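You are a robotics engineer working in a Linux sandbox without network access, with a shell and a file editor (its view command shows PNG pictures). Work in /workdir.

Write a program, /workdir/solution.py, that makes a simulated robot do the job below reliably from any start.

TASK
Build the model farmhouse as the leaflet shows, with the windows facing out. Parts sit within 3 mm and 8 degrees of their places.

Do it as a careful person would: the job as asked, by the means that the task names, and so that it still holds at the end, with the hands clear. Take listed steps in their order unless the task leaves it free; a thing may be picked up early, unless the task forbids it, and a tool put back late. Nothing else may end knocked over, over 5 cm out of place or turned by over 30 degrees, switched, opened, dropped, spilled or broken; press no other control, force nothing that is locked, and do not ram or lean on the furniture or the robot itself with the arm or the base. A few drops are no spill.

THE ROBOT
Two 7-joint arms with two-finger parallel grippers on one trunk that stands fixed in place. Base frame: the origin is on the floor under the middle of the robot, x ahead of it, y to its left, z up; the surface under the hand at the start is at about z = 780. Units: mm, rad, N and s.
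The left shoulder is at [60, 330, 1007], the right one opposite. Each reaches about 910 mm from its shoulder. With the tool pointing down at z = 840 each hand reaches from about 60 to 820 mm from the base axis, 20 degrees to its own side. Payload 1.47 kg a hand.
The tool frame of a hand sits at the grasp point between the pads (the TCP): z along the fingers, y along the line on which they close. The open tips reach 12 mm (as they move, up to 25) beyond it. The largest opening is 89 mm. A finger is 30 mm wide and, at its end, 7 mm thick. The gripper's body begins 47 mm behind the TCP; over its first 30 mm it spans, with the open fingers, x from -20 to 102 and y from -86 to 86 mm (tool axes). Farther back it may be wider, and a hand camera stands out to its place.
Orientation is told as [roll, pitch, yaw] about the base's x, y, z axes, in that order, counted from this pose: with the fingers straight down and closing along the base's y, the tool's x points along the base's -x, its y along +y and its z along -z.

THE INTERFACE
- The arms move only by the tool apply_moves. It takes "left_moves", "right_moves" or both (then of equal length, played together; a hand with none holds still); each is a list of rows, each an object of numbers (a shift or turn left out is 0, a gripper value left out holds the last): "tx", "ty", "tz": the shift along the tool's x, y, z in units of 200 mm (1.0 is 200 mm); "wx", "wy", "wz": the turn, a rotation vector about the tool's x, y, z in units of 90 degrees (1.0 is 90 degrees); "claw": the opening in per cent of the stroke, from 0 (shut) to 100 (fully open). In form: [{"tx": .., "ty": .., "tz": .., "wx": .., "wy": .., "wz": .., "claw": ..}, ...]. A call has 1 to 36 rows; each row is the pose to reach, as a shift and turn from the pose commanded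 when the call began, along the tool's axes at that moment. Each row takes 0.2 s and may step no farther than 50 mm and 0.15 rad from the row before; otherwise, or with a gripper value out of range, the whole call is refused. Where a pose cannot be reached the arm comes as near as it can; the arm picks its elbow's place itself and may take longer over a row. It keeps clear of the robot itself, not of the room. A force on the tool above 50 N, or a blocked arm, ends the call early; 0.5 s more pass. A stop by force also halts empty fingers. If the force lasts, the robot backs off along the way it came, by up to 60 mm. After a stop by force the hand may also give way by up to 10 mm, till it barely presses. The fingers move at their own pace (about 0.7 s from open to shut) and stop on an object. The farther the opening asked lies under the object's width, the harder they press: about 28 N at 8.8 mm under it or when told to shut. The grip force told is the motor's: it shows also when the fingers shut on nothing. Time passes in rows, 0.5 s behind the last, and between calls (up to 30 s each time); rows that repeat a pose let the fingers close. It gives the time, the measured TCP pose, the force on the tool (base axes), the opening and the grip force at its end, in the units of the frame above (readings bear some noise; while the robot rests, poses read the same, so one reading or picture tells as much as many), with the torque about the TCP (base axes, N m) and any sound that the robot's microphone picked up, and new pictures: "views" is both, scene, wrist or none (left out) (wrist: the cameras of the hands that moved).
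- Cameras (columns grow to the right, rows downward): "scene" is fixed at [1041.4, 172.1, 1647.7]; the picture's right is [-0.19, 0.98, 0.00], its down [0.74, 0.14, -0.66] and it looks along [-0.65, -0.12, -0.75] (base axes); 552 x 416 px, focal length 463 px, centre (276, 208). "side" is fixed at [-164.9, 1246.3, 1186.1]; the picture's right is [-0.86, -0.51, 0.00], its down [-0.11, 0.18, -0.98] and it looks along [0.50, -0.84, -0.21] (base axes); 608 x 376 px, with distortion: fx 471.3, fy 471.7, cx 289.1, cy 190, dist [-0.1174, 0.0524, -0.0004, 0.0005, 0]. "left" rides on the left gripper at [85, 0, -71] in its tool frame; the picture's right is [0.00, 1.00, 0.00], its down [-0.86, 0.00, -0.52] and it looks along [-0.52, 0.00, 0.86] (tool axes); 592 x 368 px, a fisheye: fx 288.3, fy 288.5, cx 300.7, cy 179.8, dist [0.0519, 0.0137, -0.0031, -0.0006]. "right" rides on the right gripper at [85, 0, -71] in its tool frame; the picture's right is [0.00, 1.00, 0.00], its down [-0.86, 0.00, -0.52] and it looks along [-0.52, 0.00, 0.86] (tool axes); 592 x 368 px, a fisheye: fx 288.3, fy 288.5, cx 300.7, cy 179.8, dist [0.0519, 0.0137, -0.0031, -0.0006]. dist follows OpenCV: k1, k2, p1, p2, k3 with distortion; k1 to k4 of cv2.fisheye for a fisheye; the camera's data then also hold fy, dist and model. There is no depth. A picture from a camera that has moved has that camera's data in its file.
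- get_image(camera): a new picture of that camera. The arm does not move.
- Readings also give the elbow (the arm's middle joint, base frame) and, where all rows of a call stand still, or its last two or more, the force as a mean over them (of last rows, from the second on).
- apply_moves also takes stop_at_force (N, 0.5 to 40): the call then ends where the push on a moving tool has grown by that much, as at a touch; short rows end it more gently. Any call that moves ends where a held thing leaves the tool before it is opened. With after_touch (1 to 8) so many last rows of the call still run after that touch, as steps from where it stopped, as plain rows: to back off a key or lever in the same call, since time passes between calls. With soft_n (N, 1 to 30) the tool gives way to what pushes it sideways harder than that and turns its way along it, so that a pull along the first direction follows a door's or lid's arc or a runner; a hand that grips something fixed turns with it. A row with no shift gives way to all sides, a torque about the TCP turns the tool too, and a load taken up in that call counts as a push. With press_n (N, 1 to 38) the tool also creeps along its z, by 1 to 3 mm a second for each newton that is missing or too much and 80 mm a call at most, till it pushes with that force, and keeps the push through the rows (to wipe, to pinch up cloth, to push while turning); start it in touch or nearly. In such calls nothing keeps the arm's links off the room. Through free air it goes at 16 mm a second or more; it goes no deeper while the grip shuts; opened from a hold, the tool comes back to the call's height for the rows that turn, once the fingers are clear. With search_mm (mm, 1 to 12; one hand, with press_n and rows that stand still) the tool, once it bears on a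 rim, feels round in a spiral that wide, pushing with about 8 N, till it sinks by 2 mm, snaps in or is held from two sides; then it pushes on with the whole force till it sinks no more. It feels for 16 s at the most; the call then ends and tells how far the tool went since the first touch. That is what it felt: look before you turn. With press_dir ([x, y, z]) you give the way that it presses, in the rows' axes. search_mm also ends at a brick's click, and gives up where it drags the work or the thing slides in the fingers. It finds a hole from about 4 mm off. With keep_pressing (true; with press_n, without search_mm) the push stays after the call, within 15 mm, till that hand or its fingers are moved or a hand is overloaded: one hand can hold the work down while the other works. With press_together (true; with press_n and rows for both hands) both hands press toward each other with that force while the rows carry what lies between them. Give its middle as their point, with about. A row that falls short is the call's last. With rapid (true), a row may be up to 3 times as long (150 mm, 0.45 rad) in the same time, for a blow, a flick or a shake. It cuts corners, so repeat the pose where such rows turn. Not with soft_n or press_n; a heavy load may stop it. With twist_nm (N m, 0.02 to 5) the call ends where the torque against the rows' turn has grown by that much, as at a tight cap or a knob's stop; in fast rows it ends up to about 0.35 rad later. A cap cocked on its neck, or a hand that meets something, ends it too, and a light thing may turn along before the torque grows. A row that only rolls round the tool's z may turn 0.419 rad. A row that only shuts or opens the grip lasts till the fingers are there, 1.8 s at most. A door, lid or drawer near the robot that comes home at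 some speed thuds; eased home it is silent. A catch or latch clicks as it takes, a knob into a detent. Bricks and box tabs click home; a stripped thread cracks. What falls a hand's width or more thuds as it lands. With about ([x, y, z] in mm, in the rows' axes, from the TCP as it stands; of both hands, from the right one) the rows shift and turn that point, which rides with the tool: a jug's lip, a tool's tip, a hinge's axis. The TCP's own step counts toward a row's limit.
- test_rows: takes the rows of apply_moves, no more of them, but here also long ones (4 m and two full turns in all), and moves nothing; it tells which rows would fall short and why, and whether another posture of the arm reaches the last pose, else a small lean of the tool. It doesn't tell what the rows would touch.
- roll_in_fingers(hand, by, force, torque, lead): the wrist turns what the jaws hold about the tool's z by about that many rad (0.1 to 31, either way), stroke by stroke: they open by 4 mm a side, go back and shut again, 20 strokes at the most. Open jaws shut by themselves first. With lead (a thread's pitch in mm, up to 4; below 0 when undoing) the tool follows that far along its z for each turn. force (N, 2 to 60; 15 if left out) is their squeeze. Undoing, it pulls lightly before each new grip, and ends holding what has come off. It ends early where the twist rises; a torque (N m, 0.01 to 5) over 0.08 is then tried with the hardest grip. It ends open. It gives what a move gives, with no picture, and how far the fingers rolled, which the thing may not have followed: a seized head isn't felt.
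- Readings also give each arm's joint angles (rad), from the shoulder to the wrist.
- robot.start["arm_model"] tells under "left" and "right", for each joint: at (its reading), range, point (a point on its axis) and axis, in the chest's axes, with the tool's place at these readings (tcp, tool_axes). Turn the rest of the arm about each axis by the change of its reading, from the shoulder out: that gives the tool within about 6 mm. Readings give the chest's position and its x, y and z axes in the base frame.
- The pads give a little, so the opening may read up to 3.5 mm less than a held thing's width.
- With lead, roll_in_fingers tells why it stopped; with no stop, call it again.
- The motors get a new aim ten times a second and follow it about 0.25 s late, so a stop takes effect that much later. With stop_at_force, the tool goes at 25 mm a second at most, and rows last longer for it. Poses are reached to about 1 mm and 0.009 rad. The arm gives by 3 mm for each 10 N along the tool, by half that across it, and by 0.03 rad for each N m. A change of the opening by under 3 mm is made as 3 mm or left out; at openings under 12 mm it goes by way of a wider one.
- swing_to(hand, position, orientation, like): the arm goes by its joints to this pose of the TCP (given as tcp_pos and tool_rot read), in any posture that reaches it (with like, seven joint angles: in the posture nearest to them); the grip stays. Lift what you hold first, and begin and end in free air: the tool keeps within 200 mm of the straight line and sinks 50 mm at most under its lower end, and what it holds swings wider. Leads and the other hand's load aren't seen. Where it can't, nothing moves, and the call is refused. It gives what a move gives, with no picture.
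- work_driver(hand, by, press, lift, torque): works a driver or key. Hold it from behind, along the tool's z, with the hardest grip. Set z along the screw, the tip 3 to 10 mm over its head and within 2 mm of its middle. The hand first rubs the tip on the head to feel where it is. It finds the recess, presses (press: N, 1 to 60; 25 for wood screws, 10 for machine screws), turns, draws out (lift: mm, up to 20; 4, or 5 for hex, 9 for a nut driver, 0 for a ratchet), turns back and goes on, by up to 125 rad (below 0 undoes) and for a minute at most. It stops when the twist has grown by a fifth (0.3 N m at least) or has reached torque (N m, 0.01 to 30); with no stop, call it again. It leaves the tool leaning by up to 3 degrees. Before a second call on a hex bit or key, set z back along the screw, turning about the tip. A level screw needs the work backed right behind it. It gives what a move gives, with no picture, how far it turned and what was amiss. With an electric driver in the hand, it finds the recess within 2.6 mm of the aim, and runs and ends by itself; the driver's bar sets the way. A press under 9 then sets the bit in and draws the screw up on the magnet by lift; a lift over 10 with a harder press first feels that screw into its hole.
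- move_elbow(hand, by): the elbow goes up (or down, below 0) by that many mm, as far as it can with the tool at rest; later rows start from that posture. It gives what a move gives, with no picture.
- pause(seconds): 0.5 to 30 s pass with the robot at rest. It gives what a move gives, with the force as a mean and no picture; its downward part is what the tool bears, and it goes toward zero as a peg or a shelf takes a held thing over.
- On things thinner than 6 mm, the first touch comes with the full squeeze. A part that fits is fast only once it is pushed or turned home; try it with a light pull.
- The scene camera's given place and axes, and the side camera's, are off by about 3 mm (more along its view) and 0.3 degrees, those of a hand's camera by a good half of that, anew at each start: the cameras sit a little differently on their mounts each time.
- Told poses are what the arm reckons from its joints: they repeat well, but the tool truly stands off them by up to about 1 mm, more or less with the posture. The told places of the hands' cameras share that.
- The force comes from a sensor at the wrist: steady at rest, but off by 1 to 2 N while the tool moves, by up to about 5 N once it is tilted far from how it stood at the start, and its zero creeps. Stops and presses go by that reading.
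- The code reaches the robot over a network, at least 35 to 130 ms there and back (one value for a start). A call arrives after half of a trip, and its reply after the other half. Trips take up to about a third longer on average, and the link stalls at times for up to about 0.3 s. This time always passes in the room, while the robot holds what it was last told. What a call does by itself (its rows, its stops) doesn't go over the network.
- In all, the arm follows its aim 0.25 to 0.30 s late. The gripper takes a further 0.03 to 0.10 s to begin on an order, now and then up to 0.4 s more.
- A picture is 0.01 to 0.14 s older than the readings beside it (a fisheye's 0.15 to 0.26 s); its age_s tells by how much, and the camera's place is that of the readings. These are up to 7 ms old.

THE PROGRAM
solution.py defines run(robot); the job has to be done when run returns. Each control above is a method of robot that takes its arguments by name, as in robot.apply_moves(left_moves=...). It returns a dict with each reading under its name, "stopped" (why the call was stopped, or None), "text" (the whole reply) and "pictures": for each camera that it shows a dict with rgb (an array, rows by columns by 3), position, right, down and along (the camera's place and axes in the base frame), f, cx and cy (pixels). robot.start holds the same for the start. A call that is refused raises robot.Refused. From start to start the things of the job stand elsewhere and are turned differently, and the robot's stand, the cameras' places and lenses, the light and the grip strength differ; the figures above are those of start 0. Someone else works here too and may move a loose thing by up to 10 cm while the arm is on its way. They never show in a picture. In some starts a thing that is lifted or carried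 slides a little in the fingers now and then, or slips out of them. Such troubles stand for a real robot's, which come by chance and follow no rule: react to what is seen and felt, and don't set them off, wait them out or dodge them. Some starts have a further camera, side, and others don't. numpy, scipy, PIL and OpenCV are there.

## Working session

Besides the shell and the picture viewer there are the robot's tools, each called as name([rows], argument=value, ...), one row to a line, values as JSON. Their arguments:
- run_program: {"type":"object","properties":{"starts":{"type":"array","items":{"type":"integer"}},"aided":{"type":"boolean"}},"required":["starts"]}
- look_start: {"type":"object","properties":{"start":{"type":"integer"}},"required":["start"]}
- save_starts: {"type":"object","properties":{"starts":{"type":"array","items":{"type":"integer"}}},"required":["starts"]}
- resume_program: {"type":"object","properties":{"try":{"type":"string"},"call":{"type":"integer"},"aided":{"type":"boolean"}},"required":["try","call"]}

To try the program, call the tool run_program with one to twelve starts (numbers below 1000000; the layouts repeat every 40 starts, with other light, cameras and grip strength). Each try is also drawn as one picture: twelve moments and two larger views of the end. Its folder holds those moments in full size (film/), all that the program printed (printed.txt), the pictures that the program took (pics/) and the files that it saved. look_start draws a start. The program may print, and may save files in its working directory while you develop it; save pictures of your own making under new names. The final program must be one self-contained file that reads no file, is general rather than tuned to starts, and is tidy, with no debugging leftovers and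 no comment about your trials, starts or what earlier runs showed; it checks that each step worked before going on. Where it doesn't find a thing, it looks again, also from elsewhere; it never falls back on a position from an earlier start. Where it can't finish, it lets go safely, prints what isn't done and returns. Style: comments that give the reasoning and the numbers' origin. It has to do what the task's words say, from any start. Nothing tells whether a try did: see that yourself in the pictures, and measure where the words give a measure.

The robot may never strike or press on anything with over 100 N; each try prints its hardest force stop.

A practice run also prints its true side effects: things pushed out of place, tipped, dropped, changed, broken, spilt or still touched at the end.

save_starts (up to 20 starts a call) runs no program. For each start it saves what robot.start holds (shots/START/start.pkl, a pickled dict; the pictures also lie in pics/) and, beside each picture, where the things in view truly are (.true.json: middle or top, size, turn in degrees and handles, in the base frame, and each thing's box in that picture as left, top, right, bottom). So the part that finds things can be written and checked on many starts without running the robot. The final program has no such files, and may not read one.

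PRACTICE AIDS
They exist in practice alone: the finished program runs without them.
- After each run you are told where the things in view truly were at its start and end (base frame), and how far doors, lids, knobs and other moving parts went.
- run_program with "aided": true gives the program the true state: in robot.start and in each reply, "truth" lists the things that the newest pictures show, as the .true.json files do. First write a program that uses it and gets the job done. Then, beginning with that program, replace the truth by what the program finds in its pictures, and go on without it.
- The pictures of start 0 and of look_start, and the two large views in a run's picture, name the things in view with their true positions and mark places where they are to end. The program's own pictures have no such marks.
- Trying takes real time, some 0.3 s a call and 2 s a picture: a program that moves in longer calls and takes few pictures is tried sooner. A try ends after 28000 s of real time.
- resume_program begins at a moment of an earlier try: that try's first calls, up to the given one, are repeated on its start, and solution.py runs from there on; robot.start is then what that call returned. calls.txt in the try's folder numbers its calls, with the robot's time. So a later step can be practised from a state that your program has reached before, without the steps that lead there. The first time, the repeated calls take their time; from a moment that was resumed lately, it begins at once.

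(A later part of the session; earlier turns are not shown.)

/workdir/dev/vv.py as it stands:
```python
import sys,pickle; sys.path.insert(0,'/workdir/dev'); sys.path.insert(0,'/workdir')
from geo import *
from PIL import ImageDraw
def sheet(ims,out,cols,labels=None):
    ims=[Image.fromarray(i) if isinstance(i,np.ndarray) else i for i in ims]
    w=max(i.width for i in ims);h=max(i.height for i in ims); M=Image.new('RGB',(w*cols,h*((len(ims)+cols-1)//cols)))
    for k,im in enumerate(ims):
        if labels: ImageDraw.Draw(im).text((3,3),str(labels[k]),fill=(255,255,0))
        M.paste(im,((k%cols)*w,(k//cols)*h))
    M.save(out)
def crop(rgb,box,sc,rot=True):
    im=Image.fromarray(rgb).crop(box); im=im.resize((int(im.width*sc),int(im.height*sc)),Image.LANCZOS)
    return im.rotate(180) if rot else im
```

```bash
cd /workdir && cat src/e_scene.py; cat dev/diag.py; cat dev/tanchor.py
```

```text
# ----------------------------------------------------------------------------------------------
# What stands where, and how to get about without touching it.
# ----------------------------------------------------------------------------------------------
class Part:
    """unseen holds the turns that bring to -y those sides of a long beam that may yet have windows.
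    A part is trusted once a search has found it where one poor picture failed to show it."""

    def __init__(self, kind, pose):
        self.kind, self.pose, self.unseen, self.trusted = kind, pose, spins(2) if kind is LONG else [], False

    @property
    def middle(self):
        return apply(self.pose, self.kind.shape.middle)


def find_board(views):
    """The place and heading at which a rectangle of the mat's size covers the most green."""
    cell, best = 4, (-np.inf, None)
    points = grid(np.arange(0, 1200, cell), np.arange(-1000, 1000, cell), MAT_Z)[:, :, 0]
    seen, mat = np.zeros((2, *points.shape[:2]), bool)
    for view in views:
        # Whatever the camera's cast, the mat is the greenest large thing, and greener than white by 0.23.
        limit = min(np.percentile(view.tones[..., 1], 2), 0.2) + 0.12
        shown = view.sees(points.reshape(-1, 3)).reshape(seen.shape)
        seen |= shown
        mat |= shown & (sample(view.tones, view.project(points))[..., 1] < limit)
    # Parts hide up to two thirds of the mat, so what is not green counts little against it.
    green = np.float32(mat - 0.1 * seen)
    for yaw in range(-20, 21):
        inside = apply(turn(Z, -yaw), grid(np.arange(-75, 76), np.arange(-130, 131), 0)[:, :, 0] * cell)
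        kernel = np.clip((MAT.high[:2] - np.abs(inside[..., :2])) / cell + 0.5, 0, 1).prod(-1)
        cover = cv2.filter2D(green, -1, np.float32(kernel / kernel.sum()), borderType=cv2.BORDER_CONSTANT)
        if cover.max() > best[0]:
            best = cover.max(), shift(*points.reshape(-1, 3)[cover.argmax()]) @ turn(Z, yaw)
    return fit_board(best[1], views) if best[0] > 0.25 else None


def fit_board(T, views, others=()):
    return fit([(MAT, UPRIGHT)], T, views, others, [5, 5, 0.1, 0.1, 0.1, 1], (5, 4, 3, 2))


def mat_tone(view, board):
    """The mat's tone as this camera shows it, against which all paints are judged."""
    points = apply(board, MAT.face)
    points = points[view.sees(points) & (unit(view.eye - points)[:, 2] > 0.5)]
    tones = sample(view.tones, view.project(points)[:, None])[:, 0]
    return np.median(tones[tones[:, 1] <= np.median(tones[:, 1])], axis=0) if len(points) > 50 else np.zeros(3)


def surface(shape, T):
    return apply(T, np.vstack([shape.edge, shape.face[::2]]))


def clearances(solid, T, points, limit=30):
    """How far each piece of the solid, put at T, is from the nearest of the points."""
    local = apply(inv(T), points)
    near = local[((local > solid.low - limit) & (local < solid.high + limit)).all(1)]
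    return solid.gaps(near).min(0, initial=limit)


class Scene:
    def __init__(self, board):
        self.board, self.parts, self.lost = board, [], []
        # The tool poses of the grasps that were made since a part was last set in.
        self.tried = []

    def lose(self, part):
        """The part's pose now only tells where to look for it."""
        if part in self.parts:
            self.parts.remove(part)
            self.lost.append(part)

    def regain(self, part):
        if part in self.lost:
            self.lost.remove(part)
            self.parts.append(part)

    def solids(self, *without):
        return [(LEAFLET, self.board @ LEAFLET_PLACE), *((p.kind.shape, p.pose) for p in self.parts if p not in without)]

    def obstacles(self, *without):
        """Points on everything but the flat ground, 5 mm apart or less on the parts. A lost part
        may stand anywhere within 100 mm of its last place, so it gets a lid that wide."""
        lids = [grid(*[np.arange(-1, 1.01, 0.07) * (100 + p.kind.shape.radius)] * 2, MAT_Z + p.kind.shape.high[2]).reshape(-1, 3)
                + p.middle * [1, 1, 0] for p in self.lost]
        return np.vstack([apply(self.board, BOARD.edge), *lids, *(surface(*item) for item in self.solids(*without))])

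    def ground(self, points):
        on_board = (np.abs(apply(inv(self.board), points)[..., :2]) <= BOARD.high[:2]).all(-1)
        return np.where(on_board, MAT_Z, TABLE_Z)

    def trespass(self, poses):
        """How deep the hand reaches, at each pose, into the space where unknown things may stand. The kit's
        own place is taken to end 70 mm beyond the board, and a jar or mug to be 150 mm high at most."""
        local = np.float32(inv(self.board) @ poses)
        x, y, z = (local[..., k, :3] @ np.float32(hand(40).corners.T) + local[..., k, 3:] for k in range(3))
        beyond = np.maximum(x - float(BOARD.high[0]), np.abs(y) - float(BOARD.high[1]))
        return np.minimum(beyond - 70, TABLE_Z - MAT_Z + 150 - z).max(-1).clip(0)

    def room(self, arm, T, gap, points):
        """The least distance of the hand at T, its forearm and its load from anything."""
        moving = [(hand(round(gap)), T)] + ([(arm.load.kind.shape, T @ arm.grip)] if arm.load else [])
        _, _, _, wrist, elbow = arm.posture(T)
        tall = points[points[:, 2] > min(wrist[2], elbow[2]) - 90]
        share = np.clip((tall - wrist) @ (elbow - wrist) / arm.FORE ** 2, 0, 1)
        forearm = np.linalg.norm(tall - wrist - share[:, None] * (elbow - wrist), axis=1).min(initial=200) - 60
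        return min(forearm, *(min(clearances(solid, at, points).min(), apply(at, solid.corners)[:, 2].min() - MAT_Z)
                              for solid, at in moving))

    def route(self, arm, goal, gap):
        """The lowest of a few ways to the goal that stays within reach and clear of everything."""
        start, gap = arm.pose, max(gap, arm.gap)
        points = np.vstack([self.obstacles(arm.load), surface(hand_as_part(round(arm.other.gap)).shape, arm.other.pose)])
        ends = [max(self.room(arm, T, gap, points), 0) for T in (start, goal)]

        def clear(poses, margin):
            # A load stays well over the table, where it can be found again if it should slip.
            inward = apply(inv(self.board), np.array([start, goal, *poses])[:, :3, 3])[:, 0]
            if arm.load and inward.min() < min(*inward[:2], BOARD.low[0] + 50) - 1:
                return False
            # The room asked for grows from what there is at the two ends.
            for T in poses[np.argsort(np.arange(len(poses)) % 5, kind='stable')]:
                need = min(margin, *(0.8 * room + 0.2 * sum(apart(T, end)) - 2 for room, end in zip(ends, (start, goal))))
                if self.room(arm, T, gap, points) < need:
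                    return False
            return True

        ways = sorted(itertools.product((None, 0, 30, 70, 120, 180), (0, 80, 180)), key=lambda way: (-20 if way[0] is None else way[0]) + way[1])
        # The arm cuts corners by about half a row, so a narrow way has to be taken in short rows.
        for (margin, step), (lift, back) in itertools.product(((25, 45), (12, 15)), ways):
            vias = [start.copy(), goal.copy()]
            for via in vias:
                via[2, 3] = via[2, 3] if lift is None else max(start[2, 3], goal[2, 3]) + lift
                via[:2, 3] += back * unit(arm.shoulder[:2] + [150, 0] - via[:2, 3])
            # The last joint cannot turn round and round: take the way that does not pass its end.
            for extra in (0, -1, 1):
                middle = line(*vias, step, extra)
                if np.abs(np.diff([arm.roll, *arm.posture(middle)[2]])).max() < 120:
                    break
            legs = [line(start, vias[0], step), middle, line(vias[1], goal, step)]
            poses = np.concatenate([leg for leg, begin in zip(legs, (start, *vias)) if sum(apart(begin, leg[-1])) > 0.5] or legs[2:])
            spare, bend = arm.posture(poses)[:2]
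            in_reach = spare.min() > min(5, spare[0] - 1) and spare.max() < max(420, spare[0] + 1) and bend.min() > min(8, bend[0] - 1)
            if in_reach and not self.trespass(np.array([vias[0], *middle])).any() and clear(poses, margin) and arm.can_follow(poses):
                return poses
        return None

    def travel(self, arm, goal, gap=None, look=False):
        """Takes the hand to the goal. False if there is no way there. Where unknown things may stand, it comes down by feel."""
        poses = self.route(arm, goal, arm.gap if gap is None else gap)
        if poses is None:
            return False
        free = len(poses) - int(np.cumprod(self.trespass(poses)[::-1] > 0).sum())
        stopped = arm.follow(poses[:free], gap, look and free == len(poses))
        if stopped:
            raise Trouble(f'the {arm.name} arm was stopped on its way ({stopped})')
        if arm.follow(poses[free:], gap, look, stop_at_force=TOUCH):
            arm.refused.append(goal)
            raise Trouble(f'the {arm.name} hand met something beside the board')
        return True

    def park(self, arm):
        """Takes the empty hand high up and far out, clear of the other arm even when that reaches across. An arm's
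        posture drifts with its moves, till the first joint is at its end; here there is room to set it right."""
        spot = shift(150, 700 * arm.side, 1100)
        poses = spot @ np.array(spins(12)) @ DOWN
        poses = poses[np.argsort(3 * arm.strain(poses) + np.abs(arm.posture(poses)[2] - arm.roll) / 180)]
        if apart(arm.pose, spot)[0] > 30 and not any(self.travel(arm, T) for T in poses[:4]):
            # A swing sinks by 50 mm at most, so from this height it passes over the leaflet.
            arm.follow(line(arm.pose, shift(z=1150 - arm.pose[2, 3]) @ arm.pose, 25))
            if arm.pose[2, 3] > 1130:
                arm.swing(shift(z=50) @ poses[0])
                self.travel(arm, poses[0])
        if apart(arm.pose, spot)[0] > 30:
            raise Trouble(f'the {arm.name} arm cannot get out of the way')
        if abs(arm.swivel) > 35:
            arm.swing(arm.pose)

    def make_ready(self, arm):
        """Gets the other arm out of the way, and sets this one's posture right if it has drifted far."""
        self.park(arm.other)
        if abs(arm.swivel) > 90 and not arm.load:
            self.park(arm)

    def look(self, arm, eye, targets):
        """A picture from the eye's place, with the hand turned to show most of the targets; or None."""
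        poses = np.array([turn(Z, yaw) @ turn(Y, pitch) @ DOWN for yaw in range(0, 360, 30) for pitch in (-13, 0, 13, 26)])
        cameras = poses @ CAMERA
        poses[:, :3, 3] = eye - cameras[:, :3, 3]
        # The picture spans 56 degrees to either side and 36 up and down; the fingers fill its lower part.
        aside, below = np.degrees(np.arcsin(unit(targets - eye) @ cameras[:, :3, :2])).transpose(2, 0, 1)
        hidden = np.array([hand_in_view(round(arm.gap)).hides(CAMERA[:3, 3], apply(inv(T), targets)) for T in poses])
        shown = ((~hidden & (np.abs(aside) < 50) & (below > -30) & (below < 20)) * (1 - (aside / 110) ** 2)).mean(1)
        strain, roll, points = arm.strain(poses), arm.posture(poses)[2], self.obstacles()
        costs = np.abs(roll - arm.roll) / 90 + 2 * strain + self.trespass(poses) / 15 - 10 * shown
        ranked = [k for k in np.argsort(costs) if strain[k] < 1 and shown[k] > 0.3]
        roomy = (poses[k] for k in ranked if self.room(arm, poses[k], arm.gap, points) > 20)
        return arm.view if any(self.travel(arm, T, look=True) for T in itertools.islice(roomy, 3)) else None


# ---- practice diagnostics (never part of the final file) ----
import pickle, time, sys, traceback
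_LOG = []; _PECKS = []; _T0 = time.time(); _NOW = [0.0, 0]
_F = open('diag.txt', 'w')
_print = print
def _say(*a): _print('[%4.0f|%3d]' % tuple(_NOW), *a, flush=True, file=_F)
def print(*a):
    _say('!!', *a); _print('[%d]' % _NOW[1], *a)
def _r(v, n=1): return ' '.join('%.*f' % (n, x) for x in np.ravel(v))
def _d(A, B):
    s = difference(A, B); return _r(s[:3]) + ' / ' + _r(np.degrees(s[3:]))
def _wrap(name, before=None, after=None, owner=None):
    space = globals() if owner is None else None
    f = space[name] if space else getattr(owner, name)
    def g(*a, **k):
        c = before(*a, **k) if before else None
        r = f(*a, **k)
        if after: after(c, r, *a, **k)
        return r
    if space: space[name] = g
    else: setattr(owner, name, g)
_SC = [0]; _B = [None]; _GOAL = [None]
_wrap('agreement', after=lambda c, r, *a, **k: _SC.__setitem__(0, r))
_wrap('__init__', after=lambda c, r, self, robot: _B.__setitem__(0, self), owner=Builder)
_conf = confirm
def confirm(scene, part, view, *a):
    P = part.pose; _keep(view, 'confirm', part)
    try: _conf(scene, part, view, *a)
    finally: _say('  confirm', part.kind.name, '%.2f' % _SC[0], _d(part.pose @ shift(*part.kind.shape.middle), P @ shift(*part.kind.shape.middle)))
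_sl = see_load
def see_load(arm):
    G = arm.grip; _keep(arm.view, 'load', arm.load)
    try: return _sl(arm)
    finally: _say('  load %.2f' % agreement(arm.load.kind.shape, arm.load.pose, [arm.view], []), _d(arm.grip @ shift(*arm.load.kind.shape.middle), G @ shift(*arm.load.kind.shape.middle)), 'gap', arm.gap)
def _before_track(self, parent, view):
    _keep(view, 'track', self.house); return self.house.pose, self.house.pose @ self.places[parent]
_wrap('track', before=_before_track, after=lambda c, r, self, parent, view: _say('  track %.2f' % _SC[0], _d(self.house.pose, c[0]), *(() if parent is BASE else ('parent', _d(r, self.house.pose @ self.places[parent])))), owner=Builder)
def _keep(view, what, part):
    scene = _B[0].scene
    _LOG.append(dict(call=_NOW[1], what=what, pic=view._pic, pose=view.pose, cast=view.cast, hand=[(view._gap, T) for _, T in view.blockers], board=scene.board, step=20 - len(_B[0].wanted),
                     parts=[(p.kind.name, p.pose, p.kind.shape.pieces if p.kind.name in ('house', 'hand') else None) for p in scene.parts], index=scene.parts.index(part) if part in scene.parts else None,
                     lost=[(p.kind.name, p.pose, p.kind.shape.pieces if p.kind.name == 'house' else None) for p in scene.lost]))
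def _after_read(c, r, self, reply):
    self.force = np.array(reply[f'{self.name}_wrist_force'])
    if self.view:
        p = reply['pictures'][self.name]; self.view._gap = self.gap
        self.view._pic = {**{k: p[k] for k in ('f', 'fy', 'cx', 'cy', 'dist')}, 'rgb': cv2.imencode('.png', np.asarray(p['rgb']))[1]}
_wrap('read', after=_after_read, owner=Arm)
_wrap('release_gap', before=lambda scene, arm, goal: _GOAL.__setitem__(0, goal))
_IN = [False]
_ins = insert
def insert(*a):
    _IN[0] = True
    try: return _ins(*a)
    finally: _IN[0] = False
def _after_lower(c, r, arm, T, *a):
    if _IN[0]:
        aim = _GOAL[0] @ inv(arm.grip); off = difference(arm.pose, aim)
        _PECKS.append(dict(kind=arm.load.kind.name, step=20 - len(_B[0].wanted), arm=arm.name, height=r, aim=aim, pose=arm.pose, goal=_GOAL[0], house=_B[0].house.pose, text=_LAST[0], force=arm.force))
        _say('  peck %.1f' % r, 'tool-xy', _r(off[:2] @ np.array([unit(aim[:2, 0]), unit(aim[:2, 1])]).T), 'yaw', _r(np.degrees(off[5])), (_LAST[0] or '-')[11:17])
    else: _say('  lower %.1f' % r, 'off', _d(arm.pose, raised(T, r)), 'F', _r(arm.force), (_LAST[0] or '-')[:17])
_wrap('lower', after=_after_lower)
def _plan(p):
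    T = p.part.pose @ p.tool @ p.lean; U = p.goal @ p.tool
    return '%s %s at %s cost %.1f gap %.0f tilt %.0f/%.0f lean %.0f tip %s -> %s' % (p.arm.name, p.part.kind.name, _r(p.part.middle, 0), p.cost, p.gap, angle_of(-T[2, 2]), angle_of(-U[2, 2]), apart(p.lean, UPRIGHT)[1], _r(apply(p.tool, [0, 0, tip_of(p.width)]), 0), _r(p.goal[:3, 3], 0))
_wrap('grasp', before=lambda scene, plan, *a: _say('GRASP', _plan(plan), 'real %.0f' % (time.time() - _T0)))
_wrap('find', before=lambda self, views, *a, **k: [_keep(v, 'find', None) for v in views], after=lambda c, r, self, views, *a, **k: _say('FIND', len(views), 'views; missing', [k.name for k in self.missing()]), owner=Builder)
_wrap('fit_in', after=lambda c, r, self, plan, parent, place: _say('PLACED', plan.part.kind.name, 'seen off by', _d(inv(self.house.pose) @ plan.part.kind.twin_near(plan.part.pose, self.house.pose @ self.places[plan.part.kind]), self.places[plan.part.kind]), 'house', _r(self.house.pose[:3, 3]), _r(heading(self.house.pose[:3, 0]))), owner=Builder)
_wrap('hand_over', before=lambda self, part: _say('HANDOVER?', part.kind.name), owner=Builder)
_wrap('ease', before=lambda self, part, goals: _say('EASE', part.kind.name, _r(part.middle, 0), 'up', _r(part.pose[2, :3], 2)), owner=Builder)
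_cs = is_seated
def is_seated(scene, part, goal, view):
    _keep(view, 'seat', part); _LOG[-1]['goal'] = goal
    r = _cs(scene, part, goal, view)
    c = part.kind.shape.corners; d = apply(part.pose, c) - apply(goal, c)
    _say('  seat' if r else '!! seat', part.kind.name, '%.2f' % agreement(part.kind.shape, part.pose, [view], scene.solids(part)), 'max %.1f z %.1f..%.1f' % (np.linalg.norm(d, axis=1).max(), d[:, 2].min(), d[:, 2].max()), 'slant %.0f' % angle_of(unit(view.eye - part.middle)[2]))
    return r
_dt = detect
def detect(scene, layers, kind, wanted, last, fallen, on_rim):
    t = time.process_time(); r = _dt(scene, layers, kind, wanted, last, fallen, on_rim)
    if last or on_rim: _say('DETECT', kind.name, 'cpu %.0f' % (time.process_time() - t), *['%.2f at %s up %s' % (refine(kind, T, layers.views, scene.solids())[0], _r(apply(T, kind.shape.middle), 0), _r(T[2, :3], 2)) for T in r])
    return r
import os
_START = int(os.getcwd().split('start')[-1]) if 'start' in os.getcwd() else -1
_fr = feel_rim
def feel_rim(arm, T, inward):
    _IN[0] = False
    try: U = _fr(arm, T, inward)
    finally: _IN[0] = True
    _say('  rim %.1f' % (U[2, 3] - T[2, 3])); return U
_wrap('straighten', before=lambda arm, T: (arm.pose, _NOW[1]), after=lambda c, r, arm, T: _say('  straight', _NOW[1] - c[1], _d(c[0], T), '->', _d(arm.pose, T), 'F', _r(arm.force)))
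_DROP = set(range(20)) if _START >= 1000 else set()
_RNG = np.random.default_rng(max(_START, 0))
_fi = Builder.fit_in
def _fit_in(self, plan, parent, place):
    step = 20 - len(self.wanted); arm = plan.arm
    if step in _DROP and _RNG.random() < 0.5:
        _DROP.remove(step)
        poses = self.scene.route(arm, stand_off(arm, plan.goal @ inv(arm.grip)), arm.gap)
        if poses is not None:
            arm.follow(poses[:max(1, int(len(poses) * _RNG.uniform(0.4, 1.05)))])
            _say('!! FORCED DROP', plan.part.kind.name, _r(plan.part.middle, 0), 'house', _r(self.house.middle, 0))
            arm.set_gap(arm.width + 6); arm.set_gap(arm.width - 6)
            raise Trouble('dropped')
    return _fi(self, plan, parent, place)
Builder.fit_in = _fit_in
_LAST = [None]
def _after_follow(c, r, self, *a, **k):
    if np.linalg.norm(self.force) > 6: _say('!! FORCE', self.name, _r(self.force), 'at', _r(self.pose[:3, 3], 0), 'tilt %.0f' % angle_of(-self.pose[2, 2]))
_wrap('follow', after=_after_follow, owner=Arm)
_run = run
def run(robot):
    for name in ('apply_moves', 'test_rows', 'swing_to', 'pause', 'move_elbow'):
        def g(_f=getattr(robot, name), _n=name, **k):
            r = _f(**k); _NOW[1] += 1
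            if 'time_s' in r: _NOW[0] = r['time_s']
            if _n == 'apply_moves':
                _LAST[0] = r['stopped']
                if r['stopped'] and 'stop_at_force' not in k: _say('  STOPPED', r['stopped'])
            if _n == 'test_rows' and 'every row is in reach' not in r['text']: _say('  test_rows:', r['text'][:230].replace('\n', ' '))
            return r
        setattr(robot, name, g)
    try: _run(robot)
    except Exception:
        _say('CRASH', traceback.format_exc()); raise
    finally:
        _say('END real %.0f cpu %.0f' % (time.time() - _T0, time.process_time())); pickle.dump(_LOG, open('log.pkl', 'wb')); pickle.dump(_PECKS, open('pecks.pkl', 'wb'))
_wrap('drag', before=lambda scene, part, arm, T, way: _say('DRAG', part.kind.name, _r(part.middle, 0), arm.name, 'by', _r(way, 0), 'tilt %.0f' % angle_of(-T[2, 2])))
_wrap('swing', before=lambda self, goal: self.swivel, after=lambda c, r, self, goal: _say('  swing', self.name, '%.0f -> %.0f' % (c, self.swivel), _d(self.pose, goal)), owner=Arm)
import sys; sys.path.insert(0,'/workdir/dev')
sys.argv,runs=sys.argv[:1],sys.argv[1:]
from drift import *
# roof offset from the base in every picture after the roof is on; scatter about the run's median tells the error
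SP={'a':(2,2,1.5,0.3,0.3,1),'b':(2,2,1.5,0.05,0.05,1),'c':(2,2,0.1,0.05,0.05,1),'d':(2,2,0.3,0.1,0.1,0.5),'e':(2,2,0.05,0.02,0.02,0.5)}
out=[]
for run in runs:
    L=load_log(run); rows=[]
    for e in L:
        if e.what!='track' or e.step<17: continue
        v=e.view; loose=e.scene.solids(e.part); house=e.part
        sc,H=refine(house.kind,house.pose,[v],loose,STANDING)
        if sc<SEEN/2: continue
        P=NOM[16][1]
        s,R=refine(ROOF,H@P,[v],loose,(2,2,1,0.5,0.5,1))
        if s<0.25 or len(visible_edges(ROOF.shape,R,v,loose)[0])<150: continue
        level=BASE.levelled(H,H[:3,3]); oth=loose+[(house.kind.shape,level)]
        n=len(visible_edges(BASE.shape,level,v,oth)[0])
        r=dict(run=run,n=n,call=e.call)
        for name,sp in SP.items():
            B=fit([(BASE.shape,UPRIGHT)],level,[v],oth,np.array(sp),(3,2,2))
            r[name]=apply(inv(B)@R,[0,0,30])[:2]; r[name+'s']=agreement(BASE.shape,B,[v],loose+[(house.kind.shape,B)])
        r['h']=apply(inv(H)@R,[0,0,30])[:2]
        rows.append(r)
    good=[r for r in rows if r['n']>150]
    if len(good)>3:
        m=np.median([r['b'] for r in good],0)
        for r in rows: r['m']=m
        out+=rows; print(run,np.round(m,1),len(rows),flush=True)
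pickle.dump(out,open(f'/tmp/anch_{runs[0]}.pkl','wb'))
```

```bash
cd /workdir && grep -n "STEPS\|\.places" -r dev/*.py src/*.py | grep -v solution_clean1; echo ----; cat dev/drift.py; echo ----; cat dev/drift3.py; echo ----; cat dev/roofm2.py; echo ----; cat dev/ring_tail.py; echo ----; cat dev/ringm.py
```

```text
dev/diag.py:38:    _keep(view, 'track', self.house); return self.house.pose, self.house.pose @ self.places[parent]
dev/diag.py:39:_wrap('track', before=_before_track, after=lambda c, r, self, parent, view: _say('  track %.2f' % _SC[0], _d(self.house.pose, c[0]), *(() if parent is BASE else ('parent', _d(r, self.house.pose @ self.places[parent])))), owner=Builder)
dev/diag.py:70:_wrap('fit_in', after=lambda c, r, self, plan, parent, place: _say('PLACED', plan.part.kind.name, 'seen off by', _d(inv(self.house.pose) @ plan.part.kind.twin_near(plan.part.pose, self.house.pose @ self.places[plan.part.kind]), self.places[plan.part.kind]), 'house', _r(self.house.pose[:3, 3]), _r(heading(self.house.pose[:3, 0]))), owner=Builder)
dev/drift.py:5:    for k,p,T in STEPS:
dev/hist.py:6:for k,p,T in STEPS:
dev/ring_tail.py:19:    for k, p, T in STEPS:
dev/ringm.py:14:    for k,p,T in STEPS:
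dev/roofm.py:22:    for k,p,T in STEPS:
dev/roofm2.py:7:    for k,p,T in STEPS:
dev/seat.py:11:        kind,parent,place=STEPS[e.step]
dev/t_ease.py:5:    goals = self.goals(*[s for s in STEPS if s[0] is GABLE][0])
dev/t_lab.py:22:        if kind in (TROUGH, BALCONY): goals = self.goals(*[s for s in STEPS if s[0] is kind][0])
dev/tplan.py:17:    for kind,parent,place in STEPS:
dev/tref.py:13:        top=shift(z=STEPS[step][2][2,3]); d=difference(inv(P)@B@top,top)
dev/tref.py:14:        print(step,STEPS[step][0].name[:5],'house',(P@top)[:2,3].round(1),'%.1f'%P[2,3],'base-compound',d[:3].round(1),np.degrees(d[3:]).round(1))
src/b_models.py:132:STEPS = [(TROUGH, BASE, shift(80, -52, 7)), (BALCONY, BASE, shift(0, -58, 47.8)),
src/i_job.py:12:        self.house, self.places = Part(BASE, None), {BASE: UPRIGHT}
src/i_job.py:13:        self.wanted = [kind for kind, _, _ in STEPS]
src/i_job.py:143:        T = self.house.pose @ self.places[parent]
src/i_job.py:151:        return self.house.pose @ self.places[parent] @ place @ kind.twins
src/i_job.py:294:        self.places[part.kind] = inv(self.house.pose) @ located @ place
src/i_job.py:295:        pieces = self.house.kind.shape.pieces + posed(self.places[part.kind], part.kind.shape.pieces)
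src/i_job.py:341:        for kind, parent, place in STEPS:
----
import sys; sys.path.insert(0,'/workdir/dev')
from lg import *
def nominal():
    place={BASE:UPRIGHT}; out=[]
    for k,p,T in STEPS:
        place[k]=place[p]@T; out.append((k,place[k]))
    return out
NOM=nominal()
def built(step): 
    return [Solid([pc for k,T in NOM[:step] for pc in posed(T,k.shape.pieces)])] if step else []
def basefit(e,H,extra=()):
    oth=[(s,H) for s in built(e.step)]+list(extra)
    B=fit([(BASE.shape,UPRIGHT)],H,[e.view],oth,np.array(STANDING),(4,3,2,2))
    return B,len(visible_edges(BASE.shape,B,e.view,oth)[0])
def analyse(run):
    L=load_log(run); print(run)
    for step in range(2,20):
        es=[e for e in L if e.step==step]
        seats=[e for e in es if e.what=='seat']
        if not seats: continue
        s=seats[-1]; t=[e for e in es if e.what=='track' and e.call<seats[0].call-3][-1]
        k,P=NOM[step]
        loose=t.scene.solids(t.part)
        _,H=refine(t.part.kind,t.part.pose,[t.view],loose,STANDING)
        B,n=basefit(t,H,loose)
        d=(inv(B@P)@H@P)[:3,3]@P[:3,:3].T
        eye=apply(inv(H),t.view.eye)-P[:3,3]
        house=[p for p in s.scene.parts if p.kind.name=='house'][0]
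        B2,n2=basefit(s,house.pose,s.scene.solids(house))
        G=k.twin_near(s.part.pose,house.pose@P)
        _,T=refine(k,G,[s.view],s.scene.solids(s.part),(2,2,0.3,0.3,0.3,1))
        o=(inv(B2)@T)[:3,3]-P[:3,3]; oh=(inv(house.pose)@T)[:3,3]-P[:3,3]
        eye2=apply(inv(H),s.view.eye)-P[:3,3]
        f=lambda v:' '.join('%5.1f'%x for x in v)
        pk=len([1 for p in PK if p['step']==step])
        print(f'{step:2d} {k.name:12s} ins eye {f(eye[:2]).replace(".0","")} n{n:3d} house-base {f(d)} | pecks {pk} | side eye {f(eye2[:2])} n{n2:3d} part-base {f(o[:2])} part-house {f(oh[:2])}')
for run in sys.argv[1:]:
    PK=pickle.load(open(f'/workdir/runs/{run}/pecks.pkl','rb'))
    analyse(run)
----
import sys; sys.path.insert(0,'/workdir/dev')
sys.argv,runs=sys.argv[:1],sys.argv[1:]
from drift import *
SP={'a':(2,2,1.5,0.3,0.3,1),'b':(2,2,1.5,0.03,0.03,1),'c':(2,2,0.05,0.03,0.03,1),'d':(2,2,0.3,0.1,0.1,0.5)}
def bf(e,house,H,sp):
    level=BASE.levelled(H,H[:3,3]); oth=e.scene.solids(house)+[(house.kind.shape,level)]
    return fit([(BASE.shape,UPRIGHT)],level,[e.view],oth,np.array(sp),(3,2,2)),len(visible_edges(BASE.shape,level,e.view,oth)[0])
def analyse(run):
    L=load_log(run); rows=[]
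    for step in range(2,20):
        es=[e for e in L if e.step==step]
        seats=[e for e in es if e.what=='seat']
        if not seats: continue
        s=seats[-1]; t=[e for e in es if e.what=='track' and e.call<seats[0].call-3][-1]
        k,P=NOM[step]
        loose=t.scene.solids(t.part)
        _,H=refine(t.part.kind,t.part.pose,[t.view],loose,STANDING)
        d={}
        for name,sp in SP.items():
            B,n=bf(t,t.part,H,sp); d[name]=apply(inv(B)@H,P[:3,3])-P[:3,3]
        eye=apply(inv(H),t.view.eye)-P[:3,3]
        house=[p for p in s.scene.parts if p.kind.name=='house'][0]
        B2,n2=bf(s,house,house.pose,SP['b'])
        G=k.twin_near(s.part.pose,house.pose@P)
        _,T=refine(k,G,[s.view],s.scene.solids(s.part),(2,2,0.3,0.3,0.3,1))
        o=(inv(B2)@T)[:3,3]-P[:3,3]
        eye2=apply(inv(H),s.view.eye)-P[:3,3]
        rows.append(dict(run=run,step=step,kind=k.name,eye=eye,eye2=eye2,n=n,n2=n2,d=d,o=o))
    return rows
rows=[r for run in runs for r in analyse(run)]
pickle.dump(rows,open(f'/tmp/drift_{runs[0]}.pkl','wb'))
----
import sys; sys.path.insert(0,'/workdir/dev')
from roofm import *
def go2(d,x,y,yaw,last=14):
    H=shift(x,y,789)@turn(Z,yaw)@shift(0,14.2,0)
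    views=[v for v in load(d,last) if np.linalg.norm((v.eye-H[:3,3])[:2])<230]
    place={BASE:UPRIGHT}; logs=[]
    for k,p,T in STEPS:
        if k in (ROOF,TURRET,CHIMNEY,SPIRE): place[k]=place[p]@T
        else: logs+=posed(T,k.shape.pieces)
    walls=Shape(logs,3.0)
    tw=lambda e:[*e[:3,3],*np.degrees(rotvec(e))]
    rb,rel=[],{TURRET:[],CHIMNEY:[],SPIRE:[]}
    for v in views:
        oth=[(ROOF.shape,H@place[ROOF]),(walls,H)]
        B=fit([(BASE.shape,UPRIGHT)],H,[v],oth,np.array([3,3,1,.1,.1,1]),(5,4,3,2,2))
        nb=len(visible_edges(BASE.shape,B,v,oth)[0])
        R=fit([(ROOF.shape,UPRIGHT)],B@place[ROOF],[v],[],np.array([3,3,1,.5,.5,2]),(7,5,3,2,2))
        nr=len(visible_edges(ROOF.shape,R,v,[])[0])
        if nr<100 or agreement(ROOF.shape,R,[v],[])<0.2: continue
        if nb>100: rb.append(tw(inv(B@place[ROOF])@R))
        for k in rel:
            G=R@inv(place[ROOF])@place[k]
            s,T=refine(k,G,[v],[(ROOF.shape,R)] if k is not SPIRE else [],(2,2,0.7,2,2,4))
            if s>0.3 and apart(T,G)[0]<5: rel[k].append(tw(inv(G)@T))
    E=nudge(UPRIGHT,np.r_[np.median(rb,0)[:3],np.radians(np.median(rb,0)[3:])])
    out=f'{d[5:]} roof {np.round(np.median(rb,0),1)[[0,1,2,5]]} n{len(rb)} |{np.linalg.norm(E[:3,3]):.1f}|'
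    for k,r in rel.items():
        if not r: out+=f'  {k.name} -'; continue
        m=np.median(r,0); loc=inv(place[ROOF])@place[k]
        tot=(E@loc@shift(*m[:3]))[:3,3]-loc[:3,3]
        out+=f'  {k.name} rel {np.linalg.norm(m[:3]):.1f} tot {np.linalg.norm(tot):.1f} ang {np.linalg.norm(m[3:]):.0f} n{len(r)}'
    print(out,flush=True)
if __name__=='__main__':
  for a in [('034_start30',501,-50,-90),('034_start31',510,3,80),('034_start32',401,-50,-90),('034_start33',401,-100,-90),('034_start34',401,-150,-90),('034_start35',542,-47,-90),
          ('035_start36',451,50,-90),('035_start37',501,0,-90),('035_start38',551,0,-90),('035_start39',480,-143,171.5)]:
    go2('runs/'+a[0],*a[1:])
----


CANDS = [(501,-50,-90),(510,3,80),(401,-50,-90),(401,-100,-90),(401,-150,-90),(542,-47,-90),(451,50,-90),(501,0,-90),(551,0,-90),(480,-143,171.5)]


def run(robot):
    cv2.setNumThreads(1)
    pics = {n: robot.get_image(camera=n)['pictures'][n] for n in ('left', 'right')}
    robot.start['pictures'] = pics
    b = Builder(robot)
    for arm in b.arms:
        arm.follow(line(arm.pose, shift(z=1150 - arm.pose[2, 3]) @ arm.pose))
    views = []
    for arm in b.arms:
        T = arm.pose.copy(); T[:3, 3] = [400, 250 * arm.side, 1150]
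        arm.follow(line(arm.pose, T), gap=80, look=True)
    b.begin()
    place, pieces = {BASE: UPRIGHT}, list(BASE.shape.pieces)
    for k, p, T in STEPS:
        place[k] = place[p] @ T
        pieces += posed(place[k], k.shape.pieces)
    kind = Kind('house', pieces, spins(1), spacing=3.0)
    fits = [refine(kind, shift(x, y, 789) @ turn(Z, a) @ shift(0, 14.2, 0), [arm.view for arm in b.arms], []) for x, y, a in CANDS]
    print([round(s, 2) for s, _ in fits])
    H = max(fits, key=first)[1]
    print(H)
    b.scene.parts.append(Part(kind, H))
    targets = apply(H, np.vstack([BASE.shape.edge[::40], grid([-20, 20], [-40, 30], [150, 190, 225]).reshape(-1, 3)]))
    eyes = [apply(H, apply(turn(Z, a), [r, 0, z])) for a in range(0, 360, 30) for r, z in ((190, 330), (220, 250))]
    for eye in sorted(eyes, key=lambda e: (e[1] > 0, e[0])):
        try:
            for arm in sorted(b.arms, key=lambda arm: -arm.side * eye[1]):
                b.scene.make_ready(arm)
                if b.scene.look(arm, eye, targets):
                    break
        except Trouble as t:
            print(t)
----
import sys; sys.path.insert(0,'/workdir/dev')
from roofm import *
def ring(d,orig,x,y,yaw,verbose=True):
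    mount={n:calibrate(pic(f'{orig}/pics/000_{n}.png'),88.7) for n in ('left','right')}
    H=shift(x,y,789)@turn(Z,yaw)@shift(0,14.2,0)
    views=[]
    for f in sorted(glob.glob(d+'/pics/*.png')):
        n='left' if 'left' in f else 'right' if 'right' in f else None
        if not n: continue
        c=pic(f); T=np.eye(4); T[:3,:3]=Rotation.from_matrix(np.array([c['right'],c['down'],c['along']]).T).as_matrix(); T[:3,3]=c['position']
        v=View(c,T@mount[n],[(hand_in_view(g),T@inv(CAMERA)) for g in (40,80)]); v.name=os.path.basename(f)
        if 150<np.linalg.norm((v.eye-H[:3,3])[:2])<235 and v.eye[2]<1130: views.append(v)
    place={BASE:UPRIGHT}; logs=[]
    for k,p,T in STEPS:
        if k in (ROOF,TURRET,CHIMNEY,SPIRE): place[k]=place[p]@T
        else: logs+=posed(T,k.shape.pieces)
    walls=Shape(logs,3.0)
    tw=lambda e:[*e[:3,3],*np.degrees(rotvec(e))]
    # bundle: per-view camera shift from the base's edges, then each part across all views
    good=[]
    for v in views:
        oth=[(ROOF.shape,H@place[ROOF]),(walls,H)]
        B=fit([(BASE.shape,UPRIGHT)],H,[v],oth,np.array([3,3,2,.15,.15,.7]),(5,4,3,2,2))
        nb=len(visible_edges(BASE.shape,B,v,oth)[0])
        if nb>150:
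            C=H@inv(B); v.pose=C@v.pose; v.blockers=[(s,C@T) for s,T in v.blockers]; good.append(v)
            if verbose: print('  ',v.name,np.round(apply(inv(H),v.eye)),nb,np.round(tw(inv(H)@B),1))
    print(d,len(good),'views')
    cur={k:H@place[k] for k in (ROOF,TURRET,CHIMNEY,SPIRE)}
    for k in cur:
        oth=[(q.shape,T) for q,T in cur.items() if q is not k]
        cur[k]=T=fit([(k.shape,UPRIGHT)],cur[k],good,oth,np.array([4,4,3,3,3,4]),(7,5,3,2,2,2))
        m=shift(*k.shape.middle)
        e=inv(H@place[k]@m)@T@m
        print(f'   {k.name:8s}',np.round(tw(e),1),f'|{np.linalg.norm(e[:3,3]):.1f}|')
    return good,cur,H
if __name__=='__main__':
    ring(sys.argv[1],sys.argv[2],*map(float,sys.argv[3:6]))
```

```bash
cd /workdir && ls runs | tail -12; ls runs/* | tail -30; cat dev/lg.py; cat dev/lib.py | head -60
```

```text
034_start30
034_start31
034_start32
034_start33
034_start34
034_start35
035_start36
035_start37
035_start38
035_start39
037_start32
038_start39
calls.txt
film
film.png
pics
printed.txt
solution.py

runs/035_start39:
calls.txt
film
film.png
pics
printed.txt
solution.py

runs/037_start32:
calls.txt
film
film.png
pics
printed.txt
solution.py

runs/038_start39:
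calls.txt
film
film.png
pics
printed.txt
solution.py
import sys; sys.path.insert(0,'/workdir/dev')
from lib import *
KINDS={k.name:k for k in KIT+[WINDOW]}
class Entry:
    def __init__(s,e):
        s.__dict__.update(e); s.e=e
    def view(s):
        p=dict(s.pic); p['rgb']=cv2.imdecode(p['rgb'],1)
        return View(p,s.pose,[(hand_in_view(round(g)),T) for g,T in s.hand],s.cast)
    def scene(s):
        sc=Scene(s.board); sc.parts=[Part(KINDS[n] if pcs is None else Kind(n,pcs,spins(1),spacing=3.0),T) for n,T,pcs in s.parts]; return sc
    @property
    def part(s): return s.scene.parts[s.index]
    @property
    def name(s): return s.parts[s.index][0] if s.index is not None else None
    @property
    def tool(s): return s.hand[0][1]
def load_log(run):
    return [Entry(e) for e in pickle.load(open(glob.glob(f'/workdir/runs/{run}/log.pkl')[0],'rb'))]
if __name__=='__main__':
    # lg.py run call[,call..] [half] [scale]
    L=load_log(sys.argv[1]); half=int(sys.argv[3]) if len(sys.argv)>3 else 110; sc=float(sys.argv[4]) if len(sys.argv)>4 else 2; ims=[]; labels=[]
    for c in map(int,sys.argv[2].split(',')):
        e=[e for e in L if e.call==c][0]; v=e.view
        if half: ims.append(overlay(v,[(e.part.kind.shape,e.part.pose)] if len(sys.argv)>5 else [],e.scene.solids(e.part),centre=e.part.middle,half=(half,half),sc=sc))
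        else: ims.append(Image.fromarray(v.rgb).rotate(180))
        labels.append(f'{c} {e.what} {e.name}')
    sheet(ims,'/tmp/a.png',min(len(ims),max(1,1400//ims[0].width)),labels)
import sys,glob,pickle,time
sys.path[:0]=['/workdir/src','/workdir/dev']
for _f in sorted(glob.glob('/workdir/src/[a-z]_*.py')): exec(compile(open(_f).read(),_f,'exec'))
KIT = [BASE, ROOF, GABLE, GABLE, *[LONG] * 6, *[SHORT] * 6, BALCONY, TROUGH, CHIMNEY, TURRET, SPIRE]
from PIL import Image, ImageDraw
from vv import sheet
def overlay(view,items,others=(),box=None,sc=3,centre=None,half=(80,60),match=False,gain=1.0,rot=True):
    if box is None:
        if centre is None: centre=apply(items[0][1],items[0][0].middle)
        c=view.project(np.array(centre,float)); box=(int(c[0]-half[0]),int(c[1]-half[1]),int(c[0]-half[0])+2*half[0],int(c[1]-half[1])+2*half[1])
    im=Image.fromarray(np.clip(view.rgb*float(gain),0,255).astype(np.uint8)).crop(box); im=im.resize((int(im.width*sc),int(im.height*sc)),Image.BICUBIC); d=ImageDraw.Draw(im)
    for k,(sh,T) in enumerate(items):
        vis=visible_edges(sh,T,view,[o for j,o in enumerate(items) if j!=k]+list(others))
        if len(vis[0])==0: continue
        px=(view.project(apply(T,sh.edge[vis[0]]))+.5-box[:2])*sc
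        for (u,v),o in zip(px,vis[1]):
            col=(0,255,255) if o else (255,0,255)
            d.rectangle([u-.5,v-.5,u+.5,v+.5],fill=col) if sc>=2 else d.point([u,v],fill=col)
    return im.rotate(180) if rot else im
```

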